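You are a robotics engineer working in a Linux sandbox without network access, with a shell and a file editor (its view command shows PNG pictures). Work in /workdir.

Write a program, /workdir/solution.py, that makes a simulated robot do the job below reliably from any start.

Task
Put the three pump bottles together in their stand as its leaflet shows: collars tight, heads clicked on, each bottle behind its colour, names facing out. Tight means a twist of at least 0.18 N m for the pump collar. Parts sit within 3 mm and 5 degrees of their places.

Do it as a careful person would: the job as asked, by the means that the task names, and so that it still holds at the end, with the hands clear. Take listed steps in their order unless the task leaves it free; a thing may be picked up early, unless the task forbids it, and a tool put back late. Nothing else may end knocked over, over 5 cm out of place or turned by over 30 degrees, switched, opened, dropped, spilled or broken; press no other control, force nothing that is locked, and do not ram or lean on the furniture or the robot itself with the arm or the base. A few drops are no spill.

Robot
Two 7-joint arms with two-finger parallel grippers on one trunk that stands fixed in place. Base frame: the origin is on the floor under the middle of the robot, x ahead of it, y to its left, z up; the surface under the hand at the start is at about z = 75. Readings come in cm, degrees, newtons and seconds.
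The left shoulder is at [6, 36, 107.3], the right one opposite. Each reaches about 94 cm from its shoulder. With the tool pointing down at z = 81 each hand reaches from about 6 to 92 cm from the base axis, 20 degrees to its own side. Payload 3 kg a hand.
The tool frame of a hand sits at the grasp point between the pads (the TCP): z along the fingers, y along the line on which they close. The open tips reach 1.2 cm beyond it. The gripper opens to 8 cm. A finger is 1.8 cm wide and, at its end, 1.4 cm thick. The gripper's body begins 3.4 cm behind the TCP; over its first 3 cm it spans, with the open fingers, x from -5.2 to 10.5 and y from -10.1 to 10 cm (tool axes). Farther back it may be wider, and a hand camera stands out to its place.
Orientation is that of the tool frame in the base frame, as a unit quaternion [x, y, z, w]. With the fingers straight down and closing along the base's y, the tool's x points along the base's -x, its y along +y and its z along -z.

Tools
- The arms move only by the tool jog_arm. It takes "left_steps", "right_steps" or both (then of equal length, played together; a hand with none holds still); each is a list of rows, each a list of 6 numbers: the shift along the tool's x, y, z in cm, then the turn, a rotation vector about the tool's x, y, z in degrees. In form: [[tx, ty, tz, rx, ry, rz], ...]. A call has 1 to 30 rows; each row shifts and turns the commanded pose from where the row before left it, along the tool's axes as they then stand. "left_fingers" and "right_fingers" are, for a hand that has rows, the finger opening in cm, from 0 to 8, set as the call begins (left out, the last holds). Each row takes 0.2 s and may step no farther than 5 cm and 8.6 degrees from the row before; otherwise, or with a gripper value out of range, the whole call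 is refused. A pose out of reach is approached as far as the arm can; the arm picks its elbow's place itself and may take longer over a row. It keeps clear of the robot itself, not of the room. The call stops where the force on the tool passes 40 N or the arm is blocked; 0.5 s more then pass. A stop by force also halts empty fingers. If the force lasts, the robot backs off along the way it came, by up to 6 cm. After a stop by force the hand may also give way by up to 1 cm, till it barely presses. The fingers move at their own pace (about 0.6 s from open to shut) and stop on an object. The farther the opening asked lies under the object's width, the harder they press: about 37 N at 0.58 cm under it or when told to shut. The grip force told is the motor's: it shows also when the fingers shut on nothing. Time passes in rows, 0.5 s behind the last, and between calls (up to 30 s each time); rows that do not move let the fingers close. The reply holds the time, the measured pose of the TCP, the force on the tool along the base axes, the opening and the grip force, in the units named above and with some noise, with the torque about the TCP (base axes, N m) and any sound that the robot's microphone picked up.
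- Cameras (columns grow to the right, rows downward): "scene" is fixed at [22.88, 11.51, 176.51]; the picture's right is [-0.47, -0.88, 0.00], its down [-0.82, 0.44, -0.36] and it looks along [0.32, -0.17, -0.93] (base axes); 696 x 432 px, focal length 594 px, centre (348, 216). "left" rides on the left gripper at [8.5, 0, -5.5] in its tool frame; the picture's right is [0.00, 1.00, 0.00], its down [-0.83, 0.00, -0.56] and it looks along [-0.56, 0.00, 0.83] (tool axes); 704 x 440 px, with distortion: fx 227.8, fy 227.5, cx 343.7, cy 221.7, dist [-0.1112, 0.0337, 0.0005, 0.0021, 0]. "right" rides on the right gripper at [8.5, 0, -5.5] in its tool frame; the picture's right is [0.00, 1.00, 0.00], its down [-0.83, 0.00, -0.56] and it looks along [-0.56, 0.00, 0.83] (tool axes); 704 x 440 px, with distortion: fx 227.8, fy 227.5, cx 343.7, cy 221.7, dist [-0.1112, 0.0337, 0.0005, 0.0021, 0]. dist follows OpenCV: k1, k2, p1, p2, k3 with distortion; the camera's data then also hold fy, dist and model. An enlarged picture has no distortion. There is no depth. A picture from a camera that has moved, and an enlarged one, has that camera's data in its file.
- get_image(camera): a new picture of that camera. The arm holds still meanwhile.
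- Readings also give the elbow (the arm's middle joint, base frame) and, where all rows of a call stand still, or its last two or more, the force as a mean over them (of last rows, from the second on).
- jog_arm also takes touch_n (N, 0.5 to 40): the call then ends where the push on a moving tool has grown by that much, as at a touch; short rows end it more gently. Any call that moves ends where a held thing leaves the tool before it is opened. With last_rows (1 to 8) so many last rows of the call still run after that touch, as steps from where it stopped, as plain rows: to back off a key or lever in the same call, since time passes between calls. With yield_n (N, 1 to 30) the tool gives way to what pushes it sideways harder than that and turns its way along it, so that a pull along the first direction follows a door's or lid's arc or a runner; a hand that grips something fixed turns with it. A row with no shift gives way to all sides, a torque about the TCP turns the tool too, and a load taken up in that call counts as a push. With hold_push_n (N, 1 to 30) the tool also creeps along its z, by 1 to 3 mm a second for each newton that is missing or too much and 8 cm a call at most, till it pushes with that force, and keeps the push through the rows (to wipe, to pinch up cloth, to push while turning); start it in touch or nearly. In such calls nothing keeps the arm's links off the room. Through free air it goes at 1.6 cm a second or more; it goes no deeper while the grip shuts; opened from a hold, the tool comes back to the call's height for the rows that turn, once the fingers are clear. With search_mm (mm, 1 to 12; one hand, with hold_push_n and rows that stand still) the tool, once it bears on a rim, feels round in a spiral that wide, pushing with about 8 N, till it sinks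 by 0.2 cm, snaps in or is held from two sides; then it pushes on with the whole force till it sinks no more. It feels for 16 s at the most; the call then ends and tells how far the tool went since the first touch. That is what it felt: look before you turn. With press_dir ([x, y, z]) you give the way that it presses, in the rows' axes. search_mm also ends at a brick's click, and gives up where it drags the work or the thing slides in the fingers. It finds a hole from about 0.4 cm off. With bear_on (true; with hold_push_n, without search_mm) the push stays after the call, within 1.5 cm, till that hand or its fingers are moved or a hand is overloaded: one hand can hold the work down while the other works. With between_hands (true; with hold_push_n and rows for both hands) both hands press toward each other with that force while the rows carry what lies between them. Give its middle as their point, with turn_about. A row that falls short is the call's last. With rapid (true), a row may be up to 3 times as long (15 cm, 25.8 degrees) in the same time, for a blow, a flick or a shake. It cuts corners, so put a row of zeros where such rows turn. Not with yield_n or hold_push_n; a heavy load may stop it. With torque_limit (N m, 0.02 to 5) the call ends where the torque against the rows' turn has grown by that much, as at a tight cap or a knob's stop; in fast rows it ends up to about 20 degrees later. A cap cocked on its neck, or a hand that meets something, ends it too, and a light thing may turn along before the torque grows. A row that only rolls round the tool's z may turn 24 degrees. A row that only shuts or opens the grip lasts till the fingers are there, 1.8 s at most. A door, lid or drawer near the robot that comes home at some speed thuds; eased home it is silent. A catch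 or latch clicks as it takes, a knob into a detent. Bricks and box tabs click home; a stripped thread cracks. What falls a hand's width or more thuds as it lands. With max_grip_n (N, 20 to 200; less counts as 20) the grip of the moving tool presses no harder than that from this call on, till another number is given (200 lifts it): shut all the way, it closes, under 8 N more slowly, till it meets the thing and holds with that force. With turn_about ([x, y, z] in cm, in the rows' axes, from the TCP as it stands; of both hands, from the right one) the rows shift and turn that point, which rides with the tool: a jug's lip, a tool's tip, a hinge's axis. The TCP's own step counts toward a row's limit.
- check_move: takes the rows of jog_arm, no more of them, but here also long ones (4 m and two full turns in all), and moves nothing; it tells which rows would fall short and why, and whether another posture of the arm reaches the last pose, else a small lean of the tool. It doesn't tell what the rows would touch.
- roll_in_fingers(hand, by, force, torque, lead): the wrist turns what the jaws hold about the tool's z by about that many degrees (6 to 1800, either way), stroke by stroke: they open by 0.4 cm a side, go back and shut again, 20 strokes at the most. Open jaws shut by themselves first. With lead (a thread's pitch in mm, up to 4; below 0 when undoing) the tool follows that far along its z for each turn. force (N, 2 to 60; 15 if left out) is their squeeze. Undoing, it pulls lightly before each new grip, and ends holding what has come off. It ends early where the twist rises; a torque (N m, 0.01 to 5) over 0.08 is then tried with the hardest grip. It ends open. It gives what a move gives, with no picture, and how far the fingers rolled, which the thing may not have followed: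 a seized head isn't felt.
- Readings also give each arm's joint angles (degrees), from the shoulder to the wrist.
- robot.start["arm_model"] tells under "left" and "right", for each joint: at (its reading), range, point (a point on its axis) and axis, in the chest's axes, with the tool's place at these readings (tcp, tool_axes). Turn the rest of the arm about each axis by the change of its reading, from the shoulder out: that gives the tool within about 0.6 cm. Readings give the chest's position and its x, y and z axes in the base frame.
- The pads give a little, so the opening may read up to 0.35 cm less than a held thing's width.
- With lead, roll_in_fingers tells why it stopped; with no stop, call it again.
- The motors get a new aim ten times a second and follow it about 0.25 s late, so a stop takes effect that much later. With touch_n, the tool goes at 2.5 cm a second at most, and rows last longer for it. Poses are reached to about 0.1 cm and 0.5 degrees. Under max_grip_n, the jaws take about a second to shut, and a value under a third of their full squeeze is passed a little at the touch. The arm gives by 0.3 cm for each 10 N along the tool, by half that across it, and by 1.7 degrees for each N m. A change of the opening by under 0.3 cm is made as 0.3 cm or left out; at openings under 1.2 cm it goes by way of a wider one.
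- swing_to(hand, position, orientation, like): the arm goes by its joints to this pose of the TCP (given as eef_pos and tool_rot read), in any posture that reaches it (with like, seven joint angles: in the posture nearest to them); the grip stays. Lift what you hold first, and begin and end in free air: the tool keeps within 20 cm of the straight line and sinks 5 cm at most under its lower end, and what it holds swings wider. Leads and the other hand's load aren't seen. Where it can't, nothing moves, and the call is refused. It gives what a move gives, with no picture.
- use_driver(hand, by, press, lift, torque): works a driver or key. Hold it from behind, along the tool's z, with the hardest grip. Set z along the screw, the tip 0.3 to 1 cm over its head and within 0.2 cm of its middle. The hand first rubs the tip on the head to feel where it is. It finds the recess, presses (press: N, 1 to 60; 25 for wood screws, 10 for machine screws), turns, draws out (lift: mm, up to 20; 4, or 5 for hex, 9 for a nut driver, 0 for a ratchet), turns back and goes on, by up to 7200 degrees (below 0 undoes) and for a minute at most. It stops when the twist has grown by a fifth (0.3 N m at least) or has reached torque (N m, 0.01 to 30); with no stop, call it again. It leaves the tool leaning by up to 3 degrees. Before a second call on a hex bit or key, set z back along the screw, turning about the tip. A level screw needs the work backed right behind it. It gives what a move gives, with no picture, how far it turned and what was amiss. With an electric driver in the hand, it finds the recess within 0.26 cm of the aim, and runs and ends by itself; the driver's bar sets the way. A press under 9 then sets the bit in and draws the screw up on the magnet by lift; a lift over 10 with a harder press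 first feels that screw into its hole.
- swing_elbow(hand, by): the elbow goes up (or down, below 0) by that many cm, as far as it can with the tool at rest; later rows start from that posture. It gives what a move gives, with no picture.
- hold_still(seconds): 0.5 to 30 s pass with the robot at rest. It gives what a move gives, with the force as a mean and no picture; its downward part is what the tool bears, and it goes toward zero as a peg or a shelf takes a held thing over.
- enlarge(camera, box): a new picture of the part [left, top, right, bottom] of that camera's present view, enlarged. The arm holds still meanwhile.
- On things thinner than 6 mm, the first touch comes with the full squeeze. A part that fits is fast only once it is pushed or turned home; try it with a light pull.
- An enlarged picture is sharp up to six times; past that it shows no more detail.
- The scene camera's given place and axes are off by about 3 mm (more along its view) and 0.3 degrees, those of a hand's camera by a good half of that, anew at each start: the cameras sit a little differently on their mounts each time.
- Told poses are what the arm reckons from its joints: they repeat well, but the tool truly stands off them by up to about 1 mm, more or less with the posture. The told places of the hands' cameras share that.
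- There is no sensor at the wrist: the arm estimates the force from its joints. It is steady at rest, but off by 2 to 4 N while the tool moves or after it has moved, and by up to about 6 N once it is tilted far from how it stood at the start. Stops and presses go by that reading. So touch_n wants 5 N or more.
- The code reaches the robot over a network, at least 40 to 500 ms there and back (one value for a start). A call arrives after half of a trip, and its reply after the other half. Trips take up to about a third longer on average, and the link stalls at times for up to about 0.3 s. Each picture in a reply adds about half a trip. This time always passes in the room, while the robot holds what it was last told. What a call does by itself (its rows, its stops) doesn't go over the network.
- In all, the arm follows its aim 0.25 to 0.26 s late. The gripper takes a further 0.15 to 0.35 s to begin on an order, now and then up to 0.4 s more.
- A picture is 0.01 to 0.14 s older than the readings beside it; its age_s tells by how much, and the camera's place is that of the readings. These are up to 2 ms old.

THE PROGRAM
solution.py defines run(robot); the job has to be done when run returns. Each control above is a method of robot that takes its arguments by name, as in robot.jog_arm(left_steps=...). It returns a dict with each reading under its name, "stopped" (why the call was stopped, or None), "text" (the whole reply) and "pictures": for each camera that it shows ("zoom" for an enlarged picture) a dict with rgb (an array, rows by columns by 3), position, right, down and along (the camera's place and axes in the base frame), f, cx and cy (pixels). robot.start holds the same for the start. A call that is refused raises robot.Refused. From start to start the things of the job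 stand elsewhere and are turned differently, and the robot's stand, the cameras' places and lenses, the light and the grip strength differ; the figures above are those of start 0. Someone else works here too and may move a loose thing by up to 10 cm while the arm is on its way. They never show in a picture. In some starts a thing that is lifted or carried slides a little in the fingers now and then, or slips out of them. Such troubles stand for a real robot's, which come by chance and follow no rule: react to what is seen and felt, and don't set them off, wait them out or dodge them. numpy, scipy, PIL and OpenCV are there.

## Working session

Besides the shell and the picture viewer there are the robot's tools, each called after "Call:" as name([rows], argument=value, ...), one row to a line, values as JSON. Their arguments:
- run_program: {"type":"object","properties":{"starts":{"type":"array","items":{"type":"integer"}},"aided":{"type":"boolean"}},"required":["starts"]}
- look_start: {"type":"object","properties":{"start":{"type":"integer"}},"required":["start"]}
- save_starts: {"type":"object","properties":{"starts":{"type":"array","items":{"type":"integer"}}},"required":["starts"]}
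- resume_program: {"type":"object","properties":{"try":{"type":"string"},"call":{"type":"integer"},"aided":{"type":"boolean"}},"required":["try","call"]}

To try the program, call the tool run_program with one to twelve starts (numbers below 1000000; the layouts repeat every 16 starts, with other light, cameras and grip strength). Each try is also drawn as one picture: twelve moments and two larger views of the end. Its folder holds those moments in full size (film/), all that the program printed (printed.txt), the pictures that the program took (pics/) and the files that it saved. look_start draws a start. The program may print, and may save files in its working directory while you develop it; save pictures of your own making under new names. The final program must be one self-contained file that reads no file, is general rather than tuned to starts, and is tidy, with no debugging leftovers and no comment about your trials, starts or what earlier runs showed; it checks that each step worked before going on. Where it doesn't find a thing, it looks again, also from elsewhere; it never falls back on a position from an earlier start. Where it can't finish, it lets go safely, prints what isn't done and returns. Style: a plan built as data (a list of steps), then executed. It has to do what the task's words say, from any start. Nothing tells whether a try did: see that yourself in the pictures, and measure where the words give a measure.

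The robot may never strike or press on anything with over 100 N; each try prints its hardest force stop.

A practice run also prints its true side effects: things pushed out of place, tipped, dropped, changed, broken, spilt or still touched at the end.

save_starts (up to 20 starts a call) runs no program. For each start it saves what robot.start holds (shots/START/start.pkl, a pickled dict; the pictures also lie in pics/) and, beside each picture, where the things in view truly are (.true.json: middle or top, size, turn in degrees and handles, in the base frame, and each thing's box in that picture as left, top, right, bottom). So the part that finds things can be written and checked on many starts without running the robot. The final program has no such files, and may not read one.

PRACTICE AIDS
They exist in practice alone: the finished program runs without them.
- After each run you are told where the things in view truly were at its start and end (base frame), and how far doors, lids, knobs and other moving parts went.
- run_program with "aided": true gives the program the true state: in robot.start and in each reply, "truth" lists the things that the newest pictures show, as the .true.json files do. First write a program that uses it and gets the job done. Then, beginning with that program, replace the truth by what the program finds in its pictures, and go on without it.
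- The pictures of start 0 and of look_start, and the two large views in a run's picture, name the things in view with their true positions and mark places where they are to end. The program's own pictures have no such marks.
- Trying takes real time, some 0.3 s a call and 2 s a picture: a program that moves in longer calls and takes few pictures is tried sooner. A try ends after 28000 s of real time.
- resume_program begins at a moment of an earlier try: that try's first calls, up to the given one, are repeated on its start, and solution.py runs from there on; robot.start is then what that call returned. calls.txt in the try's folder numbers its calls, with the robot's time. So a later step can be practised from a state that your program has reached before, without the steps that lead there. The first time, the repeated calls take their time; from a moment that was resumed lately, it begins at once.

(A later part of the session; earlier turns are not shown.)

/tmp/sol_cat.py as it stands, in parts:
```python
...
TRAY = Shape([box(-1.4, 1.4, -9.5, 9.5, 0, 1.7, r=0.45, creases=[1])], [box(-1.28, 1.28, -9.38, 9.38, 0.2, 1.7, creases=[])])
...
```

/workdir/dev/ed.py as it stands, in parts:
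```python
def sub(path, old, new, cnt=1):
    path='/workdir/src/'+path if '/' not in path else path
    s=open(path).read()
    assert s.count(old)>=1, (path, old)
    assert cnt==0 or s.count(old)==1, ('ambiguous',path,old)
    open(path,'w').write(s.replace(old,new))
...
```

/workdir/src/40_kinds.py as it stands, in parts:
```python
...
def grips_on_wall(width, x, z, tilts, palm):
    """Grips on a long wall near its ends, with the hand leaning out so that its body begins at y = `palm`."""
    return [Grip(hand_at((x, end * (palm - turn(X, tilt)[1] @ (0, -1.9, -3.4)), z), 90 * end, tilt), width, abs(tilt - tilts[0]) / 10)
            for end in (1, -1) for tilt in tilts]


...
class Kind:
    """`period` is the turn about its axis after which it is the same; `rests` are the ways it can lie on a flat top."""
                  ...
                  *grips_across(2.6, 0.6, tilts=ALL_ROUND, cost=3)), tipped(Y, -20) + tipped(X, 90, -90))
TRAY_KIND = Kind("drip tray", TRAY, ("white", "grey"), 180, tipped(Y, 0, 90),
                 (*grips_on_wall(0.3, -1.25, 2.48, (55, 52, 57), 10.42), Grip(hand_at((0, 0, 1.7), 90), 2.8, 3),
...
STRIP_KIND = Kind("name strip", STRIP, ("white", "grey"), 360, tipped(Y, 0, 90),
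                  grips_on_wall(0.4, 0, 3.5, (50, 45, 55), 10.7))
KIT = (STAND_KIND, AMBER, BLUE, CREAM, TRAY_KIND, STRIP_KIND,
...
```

```bash
cd /workdir; cat src/60_arm.py; cat src/20_models.py
```

```text
# ---------------------------------------------------------------- one arm

class Trouble(Exception):
    """Something did not go as planned."""


def heading(tool):
    return Pose(R=tool.R @ DOWN).yaw


class Arm:
    def __init__(self, robot, side):
        self.robot, self.side, self.sign = robot, side, 1 if side == "left" else -1
        self.shoulder = np.add(robot.start["chest position"], robot.start["arm_model"][side]["point"][0])
        self.lens = robot.start["pictures"][side]
        self.rest = hand_at((42, 52 * self.sign, 110))
        self.held, self.hold, self.calibrated = None, None, False
        self.read(robot.start)
        self.aim, self.usual_joints = self.pose, self.joints
        self.mount = self.pose.inverse() @ camera_of(self.lens)

    def read(self, reply):
        self.pose = Pose(reply[f"{self.side}_eef_pos"], Rotation.from_quat(reply[f"{self.side}_tool_rot"]).as_matrix())
        self.force, self.torque, self.joints = (np.array(reply[f"{self.side}_{name}"]) for name in ("wrist_force", "torque", "joint angles"))
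        self.opening, self.text = reply[f"{self.side}_grip_width"], reply["text"]
        self.gripping = reply[f"{self.side}_finger_force"] > 5
        if "left the tool" in (reply["stopped"] or ""):
            self.held = None
        return reply["stopped"]

    # ---- what it can reach and what room it takes

    def posture(self, tool):
        """With the elbow up: the wrist's distance from the shoulder, its bend downward and sideways,
        and the way from the flange back to the wrist (in the tool frame)."""
        axis = tool.R[:, 2]
        flange = tool.p - 21 * axis - self.shoulder
        outward = unit(flange * (1, 1, 0))
        stretch = np.linalg.norm(flange - 8.8 * unit(flange - (flange @ axis) * axis))
        slope = angle_between(flange, -Z) - math.degrees(math.acos(min((stretch ** 2 + 476) / (78.6 * stretch), 1))) - 14
        lead = math.sin(math.radians(slope + 25)) * outward - math.cos(math.radians(slope + 25)) * Z
        back = unit((lead @ axis) * axis - lead)
        bend = slope - math.degrees(math.atan2(axis @ outward, -axis[2])), 90 - angle_between(axis, np.cross(Z, outward))
        return np.linalg.norm(flange + 8.8 * back), bend, back @ tool.R

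    def roll(self, back):
        """How far the last joint is from the middle of its range."""
        return wrap(math.degrees(math.atan2(back[1], back[0])) + 45 * self.sign)

    def winding(self, tool):
        """The heading of a tool pose, give or take the whole turns that the last joint needs for it."""
        reach = tool.p - self.shoulder
        about = math.degrees(math.atan2(reach[1], reach[0])) - 45 * self.sign + self.roll(self.posture(tool)[2])
        return about + wrap(heading(tool) - about)

    def strain(self, tool):
        """How awkward a tool pose is; infinite if out of reach."""
        stretch, (down, sideways), back = self.posture(tool)
        roll = abs(self.roll(back))
        if stretch > 71 or stretch < 18 or roll > 145 or tool.R[2, 2] > -0.42 or down < -10 - abs(sideways) / 3:
            return math.inf
        straight = max(20 - math.hypot(max(down, 0), sideways), -down, 0)
        return (abs(heading(tool)) / 240 + max(roll - 100, 0) / 45 + max(stretch - 66, 0) / 5 + straight / 15
                + max(-self.sign * tool.p[1], 0) / 60)

    def within_reach(self, tool):
        """The tool pose, drawn toward the shoulder if it is too far off."""
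        for _ in range(3):
            tool = tool.shifted(max(self.posture(tool)[0] - 68, 0) * unit((self.shoulder - tool.p) * (1, 1, 0)))
        return tool

    def crossing(self, start, goal):
        """Poses from start to goal that roll the wrist the way that it can go."""
        first, last = self.winding(start), self.winding(goal)
        unturned = start.turned(Z, -first), goal.turned(Z, -last)
        shares = np.linspace(0, 1, 2 + int(abs(last - first) / 35))[1:-1]
        between = [unturned[0].toward(unturned[1], share).turned(Z, first + share * (last - first)) for share in shares]
        return [start, *map(self.within_reach, between), goal]

    def bodies(self, tool, opening, load=None):
        """The hand and wrist at a tool pose, with a load given as a shape and its pose in the tool frame."""
        back = self.posture(tool)[2]
        wrist = tool @ Pose(R=np.column_stack([back, np.cross(Z, back), Z]))
        bodies = [(fingers_at(round(opening, 1)), tool), (PALM, tool), (CAMERA_HOUSING, tool), (WRIST, wrist)]
        return bodies + ([(load[0], tool @ load[1])] if load else [])

    @property
    def load(self):
        return self.held and (self.held.kind.shape, self.hold)

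    def can_follow(self, poses):
        reply = self.robot.check_move(**{f"{self.side}_steps": self.rows(poses, math.inf)})
        if "fall short" in reply["text"]:
            trace("check_move", self.side, reply["text"][:300])
            return False
        return True

    # ---- moving

    def rows(self, poses, pace):
        """Rows from the present aim through some poses, none longer than `pace` cm."""
        rows, last = [], self.aim
        for pose in poses:
            distance, angle = last.gap(pose)
            count = max(1, math.ceil(distance / pace), math.ceil(angle / (4 + pace)))
            for k in range(count):
                rows.append(last.toward(pose, k / count).inverse() @ last.toward(pose, (k + 1) / count))
            last = pose
        return [[*row.p.tolist(), *Rotation.from_matrix(row.R).as_rotvec(degrees=True).tolist()] for row in rows]

    def jog(self, poses, pace, **options):
        """Send the rows through some poses. Tells whether a touch that was asked for ended them."""
        rows = self.rows(poses, pace)
        options = {name: value for name, value in options.items() if value is not None}
        for first in range(0, len(rows), 30):
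            stop = self.read(self.robot.jog_arm(**{f"{self.side}_steps": rows[first:first + 30]}, **options))
            if stop:
                trace("stop", self.side, stop[:90], self.pose.p, "for", poses[-1].p, self.force)
                self.aim = self.pose
                if "force on the tool changed" in stop:
                    return True
                raise Trouble(f"the {self.side} arm stopped: {stop}")
        self.aim = poses[-1]
        return False

    def go(self, *poses, pace=4.5, fingers=None, touch=None):
        """Move through some poses. Tells whether a touch of so many newtons ended the move."""
        touched = self.jog(poses, pace, touch_n=touch, **{f"{self.side}_fingers": fingers})
        distance, angle = self.pose.gap(self.aim)
        if distance > 0.5 or angle > 2 or "out of reach" in self.text:
            trace("short", self.side, self.pose.p, "for", self.aim.p, angle, self.joints)
            self.aim = self.pose
            if distance > 2 or angle > 8:
                raise Trouble(f"the {self.side} arm fell short")
        return touched

    def settle(self, goal, point=(0, 0, 0), pace=1.0):
        """Bring the tool to a pose, and a point that rides with it to within the arm's play. Tells whether nothing held it back."""
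        idle = self.force
        self.go(goal, goal, pace=pace)
        for _ in range(4):
            miss = goal(point) - self.pose(point)
            if np.linalg.norm(self.force - idle) > 9:
                return False
            if np.linalg.norm(miss[:2]) < 0.035 and abs(miss[2]) < 0.07 and self.pose.gap(goal)[1] < 0.6:
                break
            self.aim = self.pose.toward(goal, 0.25)
            self.go(goal, goal)
        trace("settled", _, goal(point) - self.pose(point), self.pose.gap(goal)[1])
        return self.pose.gap(goal)[0] < 0.3

    def press(self, stride, most):
        """Push straight down stride by stride, up to a force. Yields the force after each stride."""
        start, idle = self.pose, self.force[2]
        for _ in range(30):
            pose = self.aim.shifted(0.5 * (start.p - self.pose.p) * (1, 1, 0) - stride * Z)
            self.jog([pose] * 3, 1.0)
            trace("press", self.pose.p, self.force, "snap" in self.text)
            yield self.force[2] - idle
            if self.force[2] - idle > most:
                return

    def ease(self):
        """Stop pushing, but stay."""
        self.jog([raised(self.pose, -0.05)], 0.3)

    @property
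    def wandered(self):
        """Whether the elbow or the wrist has drifted far from its usual posture."""
        return np.any(np.abs(self.joints - self.usual_joints)[[0, 2, 4]] > (50, 55, 80))

    def limber_up(self):
        with suppress(self.robot.Refused):
            self.read(self.robot.swing_to(hand=self.side, position=self.rest.p.tolist(), like=self.usual_joints.tolist(),
                                          orientation=Rotation.from_matrix(self.rest.R).as_quat().tolist()))
            trace("swung", self.side, self.pose, self.joints)
            self.aim = self.pose

    def screw(self, degrees):
        """Turn what stands between the fingers down its thread, and bring the hand back. Tells whether it met a stop."""
        before = self.joints[6]
        stop = self.read(self.robot.roll_in_fingers(hand=self.side, by=degrees, force=25, torque=0.28, lead=3))
        self.aim, back = self.pose, self.sign * (before - self.joints[6])
        trace("rolled", stop, self.pose.p, heading(self.pose), back, self.text[-120:].replace("\n", " | "))
        self.go(*(self.pose.turned(Z, share * back) for share in (1 / 3, 2 / 3, 1)))
        return bool(stop)

    def set_fingers(self, opening):
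        self.go(self.aim, fingers=opening)

    # ---- looking

    def enlarge(self, box):
        picture = self.robot.enlarge(camera=self.side, box=[round(v) for v in box])["pictures"]["zoom"]
        return View(picture, self.pose @ self.mount, self.bodies(self.pose, self.opening)[:2])

    def look_at(self, points):
        """An enlarged picture that holds some points."""
        local = (self.pose @ self.mount).inverse()(points)
        flat = (local[:, :2] / np.maximum(local[:, 2:], 1)).clip(-1.7, 1.7)
        square = (flat ** 2).sum(axis=1, keepdims=True)
        k1, k2 = self.lens.get("dist", (0, 0))[:2]
        pixels = flat * (1 + k1 * square + k2 * square ** 2) * self.lens["f"] + (self.lens["cx"], self.lens["cy"])
        size = np.array(self.lens["rgb"].shape[1::-1])
        half = size / 2 * np.clip(((np.ptp(pixels, axis=0) + 30) / size).max(), 0.2, 1)
        middle = np.clip((pixels.min(axis=0) + pixels.max(axis=0)) / 2, half, size - half)
        return self.enlarge([*(middle - half), *(middle + half)])

    def own(self, view):
        """A view of this hand's camera in the tool frame."""
        view = copy.copy(view)
        view.camera, view.screens = self.mount, [(shape, Pose()) for shape, _ in view.screens[:2]]
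        return view

    def glance(self):
        """A picture of the held thing, in the tool frame."""
        return self.own(self.look_at(margin((self.pose @ self.hold)(self.held.kind.shape.points), 1.0)))

    def calibrate(self):
        """Find from the picture of the open fingers how the camera sits on the hand. Tells how well that went."""
        lines = finger_lines(self.opening)
        view = self.own(self.look_at(self.pose(np.vstack([1.35 * lines.points, lines.points]))))
        view.screens = []
        shifts = np.array(list(product(np.arange(-0.6, 0.61, 0.05), repeat=3)))
        pose = Pose(shifts[edge_scores(lines, Pose(), shifts, [view], 2.0).argmax()])
        pose = refine(lines, pose, [view], (0.3, 0.3, 0.3, 0, 0, 0.3), frame=self.mount, reaches=(5, 3, 2.5, 2.5))
        quality = support(lines, pose, [view])
        trace("calibrated", self.side, pose, quality)
        if quality > 0.7:
            self.mount = pose.inverse() @ self.mount
        return quality > 0.7


# ---------------------------------------------------------------- what the things look like (cm)

def pillar(r, x, y, z0, z1, creases=()):
    return Solid(ring(r, r, r, z0, x, y), ring(r, r, r, z1, x, y), creases=creases)


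def upright_face(x, half_width, z0, z1):
    return np.array([[x, half_width, z1], [x, -half_width, z1], [x, -half_width, z0], [x, half_width, z0]])


PITCH = 7.5
TABLE_LEVEL = 75.0
BOARD_THICKNESS = 1.2

# The kit's board has its origin in the middle of its top, x away from the robot.
SLAB = Shape([box(-16, 16, -40, 40, -BOARD_THICKNESS, 0, creases=[1])])
RACKS = [box(9.3, 11.7, -33.55, -16.45, 0, 5), box(-6.3, -3.7, 16.2, 33.8, 0, 1.1, creases=[1])]
BOARD = Shape(SLAB.solids + RACKS, [pillar(0.72, -5, 25 + k * PITCH, 0, 1.1, creases=[1]) for k in (-1, 0, 1)])
RAILS = [Shape([box(x, x + 1.15, 18, 32, 0, 0.8)]) for x in (-13.4, -11.75)]
PEGS = [Shape([pillar(0.35, x, y + k * PITCH, 0, 0.9)]) for x, y in ((1.5, 25), (-7, -25)) for k in (-1, 0, 1)]
FIXTURES = [Shape([rack]) for rack in RACKS] + RAILS + PEGS
CURB = Shape(SLAB.solids, [box(-15.9, 15.9, -39.9, 39.9, -BOARD_THICKNESS, 0)])
TABLE = Shape([box(-21, 21, -65, 65, -6, -BOARD_THICKNESS)])
# The space in which parts are looked for.
AIR = Shape([box(-20.5, 21, -60, 60, -BOARD_THICKNESS, 0), box(0, 16, -40, 40, 0, 19)])
# The leaflet, and room for whatever else stands behind the board.
BACKDROP = Shape([Solid(upright_face(17, 21.5, -2, -1) + 4.3 * Y, upright_face(32, 21.5, -2, 25.5) + 4.3 * Y),
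                  box(20.5, 60, -65, 26, -2, 2.4), box(29, 60, -65, 26, -2, 20), box(17, 29, -65, -41.5, -2, 6)])
WALL = Shape([box(-50, 60, -75, -64, -2, 70)])

# The stand has its origin under the middle pocket, x to its back.
STAND = Shape([box(-8.94, 3.55, -11.48, 11.48, 0, 2.34, r=0.76), box(-3.29, 3.53, -11.45, 11.45, 2.33, 3.5, creases=[1])],
              [box(-2.72, 2.72, k * PITCH - 2.72, k * PITCH + 2.72, 0.8, 3.5, creases=[1]) for k in (-1, 0, 1)]
              + [box(-6.76, -3.79, -9.67, 9.67, 1.6, 2.34, creases=[1]), box(-8.0, -7.52, -10.13, 10.13, 1.6, 2.34, creases=[1])])

# Parts have their origin in the middle of their foot, and their front toward -x.
BOTTLE = Shape([Solid(ring(2.4, 2.4, 1.1, 0), ring(2.6, 2.6, 1.2, 0.3), ring(2.6, 2.6, 1.2, 9.9), ring(2.1, 2.1, 0.95, 10.7), creases=[3]),
                lathe((1.36, 10.7), (1.36, 12.15), (1.25, 12.4), creases=[2])], [lathe((1.1, 0.8), (1.1, 12.4), creases=[1])])
CHAMBER = Shape([lathe((0.3, 0), (0.3, 7.3), creases=[]), lathe((0.3, 7.3), (0.975, 8.25), (0.975, 12.6), creases=[2]),
                 lathe((1.31, 11.4), (1.31, 11.6), creases=[1])], [lathe((0.82, 8.4), (0.82, 12.6), creases=[1])])
SPRING = Shape([lathe((0.62, 0), (0.62, 3.0), creases=[])])
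PISTON = Shape([lathe((0.69, 0), (0.69, 1.1), creases=[1]), lathe((0.4, 1.1), (0.4, 4.05), (0.28, 4.2), creases=[])])
COLLAR = Shape([lathe((1.76, 0), (1.76, 1.75)), lathe((1.32, 1.75), (1.32, 2.65), (1.18, 2.8), creases=[1])],
               [lathe((0.47, 2.4), (0.47, 2.8), creases=[1]), lathe((1.42, 0), (1.42, 1.4), creases=[0])])
HEAD = Shape([lathe((0.875, 0), (0.875, 1.1), creases=[]), lathe((1.3, 1.1), (1.3, 1.95), (1.15, 2.1), creases=[0, 2]),
              Solid(upright_face(-1.1, 0.5, 1.15, 2.0), upright_face(-4.0, 0.35, 1.2, 1.75), creases=[1])])
TRAY = Shape([box(-1.4, 1.4, -9.5, 9.5, 0, 1.7, r=0.45, creases=[1])], [box(-1.28, 1.28, -9.38, 9.38, 0.2, 1.7, creases=[])])
STRIP = Shape([box(-0.2, 0.2, -10, 10, 0, 2.8)])


# The hand, in its tool frame.
@lru_cache(maxsize=None)
def fingers_at(opening):
    solids = []
    for side in (1, -1):
        def section(half_width, thickness, z):
            return ring(half_width, thickness / 2, 0, z, 0, side * (opening + thickness) / 2)
        solids += [Solid(section(0.9, 1.55, -0.6), section(0.9, 1.45, 1.25)),
                   Solid(section(0.95, 1.7, -0.6), section(1.05, 2.65, -2.3), section(1.05, 2.65, -3.4))]
    return Shape(solids)


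PALM = Shape([Solid(ring(1.9, 10.2, 0, -3.4), ring(2.7, 10.3, 0, -7), ring(2.7, 10.3, 0, -10.5)),
              box(-5.4, -2, -4.5, 4.5, -8, -4.2), box(-4.6, 4.6, -10, 10, -16, -10.5)])
CAMERA_HOUSING = Shape([box(6.5, 10.6, -1.6, 1.6, -8.5, -4.85), box(2.5, 9, -2, 2, -11, -7.5)])
# Around the flange's axis, x pointing to the forearm.
WRIST = Shape([box(-6, 16, -8, 8, -27, -15, r=5)])


def finger_lines(opening):
    """The sharp lines of its own hand that a hand camera sees."""
    lines = [np.array([[1.92, -2, -3.5], [1.92, 2, -3.5]])]
    for side in (1, -1):
        lines += [np.array([[0.89, side * (opening / 2 + 0.95), z] for z in (-0.5, 0.9)]),
                  np.array([[0.89, side * (opening / 2 + y), 1.02] for y in (0.15, 1.3)])]
    return Shape([], marks=lines)
```

```bash
cd /workdir; cp -r src /tmp/src_031; cat > /tmp/e.py <<'E'
from ed import *
sub('src/40_kinds.py','''TRAY_KIND = Kind("drip tray", TRAY, ("white", "grey"), 180''','''TRAY_KIND = Kind("drip tray", TRAY, ("white", "grey", "steel"), 180''')
sub('src/40_kinds.py','''grips_on_wall(0.4, 0, 3.5, (50, 45, 55), 10.7))''','''grips_on_wall(0.4, 0, 3.5, (50, 45, 55), 10.7), stands=False)''')
E
cat dev/ed.py; ./py /tmp/e.py; diff -r /tmp/src_031 src; ./build.sh; cat dev/rec.py; ls runs | tail -20
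```

```text
def sub(path, old, new, cnt=1):
    path='/workdir/src/'+path if '/' not in path else path
    s=open(path).read()
    assert s.count(old)>=1, (path, old)
    assert cnt==0 or s.count(old)==1, ('ambiguous',path,old)
    open(path,'w').write(s.replace(old,new))
def between(path, a, b, new):
    """replace from marker a up to (not including) marker b"""
    path='/workdir/src/'+path if '/' not in path else path
    s=open(path).read(); i=s.index(a); j=s.index(b,i+1) if b else len(s)
    open(path,'w').write(s[:i]+new+s[j:])
diff -r /tmp/src_031/40_kinds.py src/40_kinds.py
123c123
< TRAY_KIND = Kind("drip tray", TRAY, ("white", "grey"), 180, tipped(Y, 0, 90),
---
> TRAY_KIND = Kind("drip tray", TRAY, ("white", "grey", "steel"), 180, tipped(Y, 0, 90),
128c128
<                   grips_on_wall(0.4, 0, 3.5, (50, 45, 55), 10.7))
---
>                   grips_on_wall(0.4, 0, 3.5, (50, 45, 55), 10.7), stands=False)
2171 solution.py


# ---- development harness (not part of the final program)
import pickle as _pickle, sys as _sys, time as _time, traceback as _tb
class _Rec:
    def __init__(s,robot):
        s._r=robot; s.start=robot.start; s.Refused=robot.Refused; s._f=open('replies.pkl','wb'); s.n=0; s.truth=robot.start.get('truth'); s._dump('start',{},robot.start)
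    def _dump(s,name,kw,r):
        q=dict(r); q['pictures']={k:{a:b for a,b in v.items() if a!='rgb'} for k,v in r.get('pictures',{}).items()}
        _pickle.dump((name,kw,q),s._f); s._f.flush()
    def __getattr__(s,name):
        def call(**kw):
            r=getattr(s._r,name)(**kw); s.n+=1; s._dump(name,kw,r); _STATE['n']=s.n; _STATE['t']=r.get('time_s',_STATE['t'])
            if r.get('truth') is not None: _STATE['truth']=r['truth']
            if name=='enlarge': _STATE['pic']+=1
            return r
        return call
_STATE=dict(n=0,t=0,truth=[],pic=0)
_LOG=None
def trace(*a):
    global _LOG
    if _LOG is None: _LOG=open('log.txt','w',buffering=1)
    np.set_printoptions(precision=2,suppress=True,linewidth=200,legacy='1.25')
    print(f"[{_STATE['n']} p{_STATE['pic']} {_STATE['t']:.0f}s]",*[f'{x:.2f}' if isinstance(x,float) else (f'<{x.p} yaw {x.yaw:.1f} lean {x.lean:.1f}>' if isinstance(x,Pose) else x) for x in a],file=_LOG)
_run=run
def run(robot):
    t=_time.process_time()
    try: _run(_Rec(robot))
    except Exception:
        trace(_tb.format_exc()); raise
    trace('cpu',_time.process_time()-t)
_NAMES={'amber bottle':'refill bottle','cream bottle':'refill bottle','blue bottle':'refill bottle','drip tray':'drip tray','name strip':'name strip'}
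def compare(kind,pose):
    c=pose(kind.shape.middle); tt=[t for t in _STATE['truth'] or [] if t['name']==_NAMES.get(kind.name,'pump '+kind.name)]
    if not tt: return ''
    t=min(tt,key=lambda t:np.linalg.norm(c-t['centre'])); e=c-t['centre']
    return f"[vs truth {e.round(2)} yaw {t['yaw']+90:.0f} tilt {t['tilt']}]" if np.linalg.norm(e)<3 else ''
def sketch(views,items,label):
    ims=[]
    for v in views[-2:]:
        im=np.clip(v.rgb[...,::-1]*min(2.5,130/v.rgb.mean()),0,255).astype(np.uint8).copy()
        for shape,pose in items:
            e=edges_of(shape,pose,v,9)
            for p,o in zip(e.pixels,e.outline): cv2.circle(im,tuple((p*16).round().astype(int)),22,(0,0,255) if o else (0,255,0),-1,cv2.LINE_AA,4)
        ims.append(cv2.resize(im,(704,440)))
    _STATE['k']=_STATE.get('k',0)+1
    cv2.imwrite(f"k{_STATE['k']:03d}_p{_STATE['pic']}_{label.replace(' ','_')}.jpg",np.hstack(ims),[1,80])
_view_init=View.__init__
def _vi(s,picture,camera,screens=()):
    _view_init(s,picture,camera,screens); s.index=picture.get('index',_STATE['pic'])
View.__init__=_vi
def _shape_id(sh):
    for k,v in globals().items():
        if v is sh and k.isupper(): return k
    for k,v in enumerate(FIXTURES):
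        if v is sh: return f'FIXTURES[{k}]'
    return f'fingers_at({2*sh.solids[0].points[:,1].min():.1f})'
def _P(p): return None if p is None else (p.p.copy(),p.R.copy())
def _B(bs): return [(_shape_id(s),_P(p)) for s,p in bs]
def _V(vs): return [dict(index=v.index,camera=_P(v.camera),screens=_B(v.screens)) for v in vs]
_CASES=[]
def _case(**k):
    if not _CASES: _CASES.append(open('cases.pkl','wb'))
    k['truth']=_STATE['truth']; k['n']=_STATE['n']; _pickle.dump(k,_CASES[0]); _CASES[0].flush()
_relocate=Job.relocate
def _rl(s,thing,views,**kw):
    _case(what='relocate',kind=thing.kind.name,pose=_P(thing.pose),views=_V(views),others=_B(s.bench.bodies([thing])+s.bench.fixtures()),kw=kw,caller=_sys._getframe(1).f_code.co_name)
    return _relocate(s,thing,views,**kw)
Job.relocate=_rl
_refit=Job.refit_hold
def _rf(s,arm,view,**k):
    _case(what='hold',kind=arm.held.kind.name,hold=_P(arm.hold),nominal=_P(s.way_back.grasp.hold),tool=_P(arm.pose),mount=_P(arm.mount),views=_V(view),opening=arm.opening,own=True)
    return _refit(s,arm,view,**k)
Job.refit_hold=_rf
_SF=[]
def _state(job,tag):
    b=job.bench
    if not _SF: _SF.append(open('states.pkl','wb'))
    _pickle.dump(dict(tag=tag,n=_STATE['n'],board=_P(b.board),things=[_P(t.pose) for t in b.things],placed={PLAN.index(k):b.things.index(t) for k,t in b.placed.items()},
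        arms=[(_P(a.aim),a.opening,a.joints) for a in job.arms]),_SF[0]); _SF[0].flush()
_do=Job.do
def _do2(s,step):
    _state(s,('do',PLAN.index(step)))
    try: return _do(s,step)
    except Trouble as t:
        _state(s,('trouble',PLAN.index(step),str(t))); raise
Job.do=_do2
029_start101
029_start105
029_start96
029_start98
030_start130
030_start131
030_start133
030_start134
030_start136
030_start137
030_start138
030_start139
030_start140
030_start141
030_start142
030_start143
031_start112
031_start131
031_start138
031_start141
```

```bash
cd /workdir; cat src/10_geometry.py src/50_search.py
```

```text
import copy
import math
from contextlib import suppress
from dataclasses import dataclass
from functools import cached_property, lru_cache
from itertools import chain, cycle, islice, product

import cv2
import numpy as np
from scipy.ndimage import map_coordinates
from scipy.spatial import ConvexHull
from scipy.spatial.transform import Rotation

X, Y, Z = np.eye(3)


# ---------------------------------------------------------------- poses

def unit(v):
    v = np.asarray(v, float)
    return v / np.maximum(np.linalg.norm(v, axis=-1, keepdims=True), 1e-12)


def turn(axis, degrees):
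    return Rotation.from_rotvec(math.radians(degrees) * unit(axis)).as_matrix()


def wrap(degrees, period=360.0):
    return (degrees + period / 2) % period - period / 2


def angle_between(a, b):
    return math.degrees(math.acos(np.clip(unit(a) @ unit(b), -1, 1)))


def swing(a, b):
    """The least turn that takes one direction into another."""
    return turn(np.cross(a, b), angle_between(a, b))


class Pose:
    """A place p and an orientation R; poses chain with @."""

    def __init__(self, p=(0, 0, 0), R=None):
        self.p = np.array(p, float)
        self.R = np.eye(3) if R is None else np.array(R, float)

    def __matmul__(self, other):
        return Pose(self.p + self.R @ other.p, self.R @ other.R)

    def __call__(self, points):
        return np.asarray(points, float) @ self.R.T + self.p

    def inverse(self):
        return Pose(-self.R.T @ self.p, self.R.T)

    def shifted(self, by):
        return Pose(self.p + by, self.R)

    def turned(self, axis, degrees, about=None):
        about = self.p if about is None else about
        Q = turn(axis, degrees)
        return Pose(about + Q @ (self.p - about), Q @ self.R)

    def toward(self, other, share):
        between = Rotation.from_matrix(self.R.T @ other.R).as_rotvec()
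        return Pose(self.p + share * (other.p - self.p), self.R @ Rotation.from_rotvec(share * between).as_matrix())

    def gap(self, other):
        """Distance in cm and angle in degrees to another pose."""
        cosine = (np.trace(self.R.T @ other.R) - 1) / 2
        return float(np.linalg.norm(other.p - self.p)), math.degrees(math.acos(np.clip(cosine, -1, 1)))

    @property
    def yaw(self):
        return math.degrees(math.atan2(self.R[1, 0] - self.R[0, 1], self.R[0, 0] + self.R[1, 1]))

    @property
    def lean(self):
        return angle_between(self.R[:, 2], Z)


def raised(pose, by):
    return pose.shifted(by * Z)


def at_level(pose, level):
    return raised(pose, level - pose.p[2])


def margin(points, by):
    return np.vstack([points + by * way for way in (X, -X, Y, -Y, Z, -Z)])


# ---------------------------------------------------------------- shapes

def ring(a, b, r, z, x=0.0, y=0.0):
    """A level rectangle of half sizes a, b with corners rounded by r."""
    steps = 1 if r == 0 else 10
    points = []
    for quarter, (sx, sy) in enumerate(((1, 1), (-1, 1), (-1, -1), (1, -1))):
        for t in (quarter + np.linspace(0, 1, steps + 1)[:steps + (r > 0)]) * math.pi / 2:
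            points.append((x + sx * (a - r) + r * math.cos(t), y + sy * (b - r) + r * math.sin(t), z))
    points = np.array(points)
    return points[np.linalg.norm(points - np.roll(points, 1, 0), axis=1) > 1e-6]


def disc(r, z):
    return ring(r, r, r, z)


def along(corners, spacing):
    """Evenly spaced points on an open polyline, with their directions."""
    lengths = np.linalg.norm(np.diff(corners, axis=0), axis=1)
    ends = np.cumsum(lengths)
    count = max(1, round(ends[-1] / spacing))
    s = (np.arange(count) + 0.5) * ends[-1] / count
    i = np.searchsorted(ends, s)
    directions = (corners[i + 1] - corners[i]) / lengths[i, None]
    return corners[i + 1] - directions * (ends[i] - s)[:, None], directions


class Solid:
    """The convex hull of some rings; those named in `creases` show as edges even inside the outline."""

    def __init__(self, *rings, creases=None):
        self.rings = rings
        self.creases = range(len(rings)) if creases is None else creases
        self.points = np.vstack(rings)
        self.ring_of = np.concatenate([np.full(len(r), k) for k, r in enumerate(rings)])
        self.planes = np.unique(ConvexHull(self.points).equations.round(6), axis=0)

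    def outside(self, points):
        """About how far each point lies outside (below zero: inside)."""
        return (points @ self.planes[:, :3].T + self.planes[:, 3]).max(axis=1)

    def crossing(self, points, directions, grow):
        """Where rays enter and leave the solid, grown by a skin."""
        height = points @ self.planes[:, :3].T + self.planes[:, 3] - grow
        rate = directions @ self.planes[:, :3].T
        t = -height / np.where(np.abs(rate) < 1e-9, 1e-9, rate)
        entering = rate <= -1e-9
        return np.maximum(np.where(entering, t, 0).max(axis=1), 0), np.where(entering, np.inf, t).min(axis=1)


def box(x0, x1, y0, y1, z0, z1, r=0.0, creases=None):
    middle = ((x0 + x1) / 2, (y0 + y1) / 2)
    return Solid(*(ring((x1 - x0) / 2, (y1 - y0) / 2, r, z, *middle) for z in (z0, z1)), creases=creases)


def lathe(*profile, creases=None):
    return Solid(*(disc(r, z) for r, z in profile), creases=creases)


class Shape:
    """Convex solids less convex holes, with printed lines (marks) on them."""

    def __init__(self, solids, holes=(), marks=()):
        self.solids, self.holes, self.marks = list(solids), list(holes), list(marks)
        self.points = np.vstack([s.points for s in self.solids] + self.marks)
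        self.low, self.high = self.points.min(axis=0), self.points.max(axis=0)
        self.middle = (self.low + self.high) / 2
        self.radius = float(np.linalg.norm(self.points - self.middle, axis=1).max())

    def hides(self, points, eye):
        """Which points the shape hides from an eye (all in the shape's frame)."""
        directions = unit(eye - points)
        hidden = np.zeros(len(points), bool)
        if not np.any(np.linalg.norm(np.cross(self.middle - points, directions), axis=1) < self.radius):
            return hidden
        holes = [h.crossing(points, directions, 0.03) for h in self.holes]
        for solid in self.solids:
            enter, leave = solid.crossing(points, directions, -0.012)
            blocked = leave > enter + 0.01
            for hole_enter, hole_leave in holes:
                blocked &= ~((hole_enter <= enter + 1e-6) & (hole_leave >= leave))
            hidden |= blocked
        return hidden

    def outside(self, points):
        distance = np.min([s.outside(points) for s in self.solids], axis=0)
        for walls in self.hole_walls:
            distance = np.maximum(distance, -(points @ walls[:, :3].T + walls[:, 3]).max(axis=1))
        return distance

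    @cached_property
    def hole_walls(self):
        """For each hole, its planes without that of its mouth."""
        faces = np.vstack([solid.planes for solid in self.solids])
        return [hole.planes[np.abs(hole.planes[:, None] - faces).max(axis=2).min(axis=1) > 1e-3] for hole in self.holes]

    @cached_property
    def skin(self):
        """Points spread over the sides, for clearance tests."""
        spacing, layers = 0.5 + self.radius / 25, []
        for solid in self.solids:
            for a, b in zip(solid.rings, solid.rings[1:]):
                count = math.ceil(np.linalg.norm(a - b, axis=1).max() / spacing)
                for share in np.linspace(0, 1, count + 1):
                    between = a + share * (b - a)
                    layers.append(along(np.vstack([between, between[:1]]), spacing)[0])
                    if len(a) == 4:
                        layers.append(between)
        return np.vstack(layers)

    @cached_property
    def filled(self):
        return Shape(self.solids)

    def nearest(self, points, enough):
        points = points[np.all((points > self.low - enough) & (points < self.high + enough), axis=1)]
        return min(self.outside(points).min(), enough) if len(points) else enough


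class Obstacles:
    """Bodies, each a (shape, pose) pair, to keep clear of."""

    def __init__(self, bodies):
        self.bodies = [(shape, pose.inverse(), pose(shape.skin)) for shape, pose in bodies]
        self.low, self.high = (np.array([end(skin, axis=0) for _, _, skin in self.bodies]) for end in (np.min, np.max))

    def clearance(self, bodies, enough):
        """About the least distance to some other bodies, if it is less than enough."""
        for shape, pose in bodies:
            skin, back = pose(shape.skin), pose.inverse()
            apart = np.maximum(self.low - skin.max(axis=0), skin.min(axis=0) - self.high).max(axis=1)
            for k in np.flatnonzero(apart < enough):
                other, other_back, other_skin = self.bodies[k]
                enough = other.nearest(other_back(skin), shape.nearest(back(other_skin), enough))
                if enough < 0:
                    return enough
        return enough


# ---------------------------------------------------------------- finding things

def grid(xs, ys, z=0.0):
    return np.stack(np.broadcast_arrays(xs[:, None], ys[None, :], z), axis=-1).astype(float)


def find_board(views):
    """The pose of the pale board on the darker table, and how well the pictures bear it out."""
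    rim, ways = along(ring(16, 40, 0, 0), 3.0)
    inward = np.cross(Z, ways)
    places = grid(np.arange(30.0, 85), np.arange(-30.0, 30), TABLE_LEVEL + BOARD_THICKNESS).reshape(-1, 1, 3)
    paleness = {view: np.where(view.mask(view.screens), np.nan, cv2.GaussianBlur(view.tints @ (0.5, 1, 0), (0, 0), 2)) for view in views}
    guesses = []
    for R in tipped(Z, *range(-12, 13, 2)):
        steps = [view.sample(pale, places + (rim + inward) @ R.T) - view.sample(pale, places + (rim - inward) @ R.T)
                 for view, pale in paleness.items()]
        scores = np.nansum(np.tanh(np.array(steps) / 0.2), axis=(0, 2))
        guesses += [(scores[k], Pose(places[k, 0], R)) for k in np.argsort(-scores)[:12]]
    fits = [refine(BOARD, pose, views, (1, 1, 0.5, 0, 0, 2), reaches=(10, 8, 5, 3, 2.5))
            for _, pose in sorted(guesses, key=lambda guess: -guess[0])[:8]]
    return max(((pose, support(BOARD, pose, views)) for pose in fits), key=lambda fit: fit[1])


def floor_under(points, bodies):
    """The highest level of the bodies at each point's place."""
    levels = np.full(len(points), -np.inf)
    for shape, pose in bodies:
        local = pose.inverse()(points)
        over = np.flatnonzero(np.all((local[:, :2] > shape.low[:2]) & (local[:, :2] < shape.high[:2]), axis=1))
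        for z in np.unique([solid.points[:, 2].max() for solid in shape.solids] + [hole.points[:, 2].min() for hole in shape.holes]):
            local[:, 2] = z - 0.01
            inside = over[shape.outside(local[over]) < 0]
            levels[inside] = np.maximum(levels[inside], pose.p[2] + z)
    return levels


def resting(shape, R):
    """The shape's pose when it stands so on level zero, with its middle over the origin."""
    return Pose(-(R @ shape.middle) * (1, 1, 0) - (shape.points @ R.T)[:, 2].min() * Z, R)


class Search:
    """Finds things in a set of pictures: first where their colour fills space, then by their edges."""
    CELL = 0.3

    def __init__(self, views, board):
        self.board, self.views, self.shares = board, [], {}
        wood = board(grid(np.arange(-15.0, 15), np.arange(-39.0, 39)).reshape(-1, 3))
        means, spreads = np.float32(list(PAINTS.values())).transpose(1, 0, 2)
        for view in views:
            tints = view.sample(view.tints, wood[view.shows(wood)])
            if len(tints) > 50:
                tints = tints[np.abs(tints[:, 1] - np.percentile(tints[:, 1], 35)) < 0.15]
                off = (view.tints[::2, ::2, None] - np.median(tints, axis=0) - means) / spreads
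                odds = (1 + (off ** 2).sum(axis=-1) / 6) ** -4.5 / spreads.prod(axis=1)
                self.shares[view] = odds / odds.sum(axis=-1, keepdims=True)
                self.views.append(view)
        self.cells = board(grid(np.arange(-21, 21, self.CELL), np.arange(-62, 62, self.CELL)))

    def painted(self, kind, stand, known):
        """For each view, how likely each pixel is of a kind's colours; NaN where that says nothing."""
        maps = {}
        for view in self.views:
            share, ungrey = (cv2.warpAffine(self.shares[view] @ np.float32([paint in paints for paint in PAINTS]), 2.0 * np.eye(2, 3),
                                            tuple(map(int, view.size)), borderMode=cv2.BORDER_REPLICATE)
                             for paints in (kind.paints, set(kind.paints) - {"grey"}))
            blind = cv2.dilate(view.mask(view.screens + known), np.ones((3, 3))) | 1 - view.mask([(AIR, self.board)])
            maps[view] = np.where(blind, np.float32("nan"), np.where(cv2.dilate(view.mask(stand), np.ones((3, 3))), ungrey, share))
        return maps

    @staticmethod
    def fullness(maps, points):
        """How surely the colour fills each point, by all the views that show it."""
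        votes = np.log(0.1 + 0.9 * np.array([view.sample(share, points) for view, share in maps.items()]))
        return np.exp((np.nansum(votes, axis=0) - 0.5) / (np.isfinite(votes).sum(axis=0) + 0.25))

    def sections(self, shape, pose):
        """Three levels through a shape, each with a pattern that rewards its inside and punishes its border."""
        span = self.CELL * np.arange(-(cells := math.ceil((shape.radius + 1) / self.CELL)), cells + 1)
        levels = np.linspace(0, pose(shape.points)[:, 2].max(), 14)[1:-1]
        outside = np.array([shape.filled.outside(pose.inverse()(grid(span, span, z)).reshape(-1, 3)) for z in levels])
        outside = outside.reshape(len(levels), len(span), len(span))
        volume = np.cumsum((outside < 0.05).sum(axis=(1, 2)))
        for k in np.searchsorted(volume, volume[-1] * np.array([0.12, 0.5, 0.88])):
            inside, border = outside[k] < 0.05, (outside[k] > 0.3) & (outside[k] < 1.0)
            yield levels[k], np.float32(inside / inside.sum() - 0.8 * border / border.sum())

    def guesses(self, kind, maps, floor, count):
        """The likeliest poses of a kind for each way that it can lie, as (score, pose)."""
        found = []
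        for R in kind.rests + kind.leans:
            rest = resting(kind.shape, R)
            layers = [(np.float32(self.fullness(maps, floor + level * Z)), pattern) for level, pattern in self.sections(kind.shape, rest)]
            middle = (len(layers[0][1]) - 1) / 2
            yaws = np.arange(0, kind.period if R[2, 2] > 0.99 else 360, 5 if kind.long else 15)
            scores = np.array([sum(cv2.filter2D(full, -1, cv2.warpAffine(pattern, cv2.getRotationMatrix2D((middle, middle), float(yaw), 1), pattern.shape))
                                   for full, pattern in layers) / 3 for yaw in yaws])
            best = scores.max(axis=0)
            for _ in range(count):
                i, j = np.unravel_index(best.argmax(), best.shape)
                found.append((best[i, j], Pose(floor[i, j], self.board.R @ turn(Z, yaws[scores[:, i, j].argmax()])) @ rest))
                best[np.linalg.norm((floor - floor[i, j])[..., :2], axis=-1) < 0.5 + kind.shape.radius / 2] = -1
        return sorted(found, key=lambda guess: -guess[0])

    def best_views(self, shape, pose, known):
        points = pose(shape.skin[::len(shape.skin) // 30 + 1])
        views = [view.behind(known) for view in self.views]
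        return sorted(views, key=lambda view: -view.shows(points).mean() * view.scale(pose(shape.middle)))[:4]

    def rating(self, kind, pose, maps, known):
        """From 0 to 1, how well the colours and the edges bear out a thing of a kind at a pose."""
        inside, around = [], []
        for view, share in maps.items():
            mask = view.mask([(kind.shape, pose)])
            inside.append(share[mask > 0])
            around.append(share[cv2.dilate(mask, np.ones((11, 11))) > cv2.dilate(mask, np.ones((3, 3)))])
        inside, around = (np.nansum(part) / (np.isfinite(part).sum() + 20) for part in map(np.concatenate, (inside, around)))
        return max(inside - around, 0) * support(kind.shape, pose, self.best_views(kind.shape, pose, known))

    def confirm(self, kind, pose, stand, known):
        """Fit a thing anew where it is believed to be, as (rating, pose)."""
        return self.polish(kind, pose, self.painted(kind, stand, known), stand, known, 0.5)

    def polish(self, kind, pose, maps, stand, known, reach):
        """Fit a thing near a pose, as (rating, pose). It has to have room there, a prop if it leans, and to be clearer if it is not upright."""
        views, upright = self.best_views(kind.shape, pose, known), pose.lean < 5
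        spread = (0.5, 0.5, 0.12, 1, 1, 0 if kind.round else 10) if upright else (0.4, 0.4, 0.4, 8, 8, 10)
        pose = locate(kind.shape, [pose], views, (reach, reach, 0), spread)
        solid = Obstacles([(shape, self.board) for shape in (RAILS if upright else (*FIXTURES, SLAB, TABLE))] + known)
        cramped = solid.clearance([(kind.shape, raised(pose, 0.35))], 0.1) < (-0.25 if upright else 0)
        props = Obstacles([(shape, self.board) for shape in (*FIXTURES, CURB)] + stand + known)
        adrift = kind.nearest_rest(pose)[1] > 18 and props.clearance([(kind.shape, pose)], 0.5) > 0.4
        on_table = np.all(np.abs(self.board.inverse()(pose(kind.shape.middle))[:2]) < (19.8, 55))
        return on_table * self.rating(kind, pose, maps, known) * (1.0 if upright else 0.8) * (0.5 if cramped or adrift else 1.0), pose

    def find(self, kind, count, stand, known, refuted=()):
        """Up to `count` separate things of a kind, on the table, board or stand, as (rating, pose).

        Poses that a closer look has refuted come last.
        """
        maps, floor = self.painted(kind, stand, known), self.cells.copy()
        levels = floor_under(floor.reshape(-1, 3), [(SLAB, self.board)] + stand)
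        floor[..., 2] = levels.reshape(floor.shape[:2]).clip(self.board.p[2] - BOARD_THICKNESS)
        guesses, rated, found = self.guesses(kind, maps, floor, 12), [], []

        def worth(guess):
            rating, pose = guess
            return rating * 0.5 ** sum(np.linalg.norm(pose.p - other.p) < 0.8 and angle_between(pose.R[:, 2], other.R[:, 2]) < 15 for other in refuted)

        for first in range(0, len(guesses), batch := 6 + 3 * count):
            poses = [pose for score, pose in guesses[first:first + batch] if score > 0.3 * guesses[0][0]]
            poses += [pose.turned(Z, 180, pose(kind.shape.middle)) for pose in poses if kind.period == 360 or pose.lean > 70]
            rated, found = rated + [self.polish(kind, pose, maps, stand, known, min(0.3 * kind.shape.radius, 1.8)) for pose in poses], []
            for rating, pose in sorted(rated, key=worth, reverse=True):
                if all(np.linalg.norm((pose(kind.shape.middle) - other(kind.shape.middle))[:2]) > min(kind.shape.radius, 2) for _, other in found):
                    found.append((rating, pose))
            if sum(worth(guess) > 0.38 for guess in found) >= count:
                break
        trace("found", kind.name, [(round(q, 2), p.p.round(1).tolist(), round(p.lean)) for q, p in found[:count + 1]])
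        return found[:count]
```

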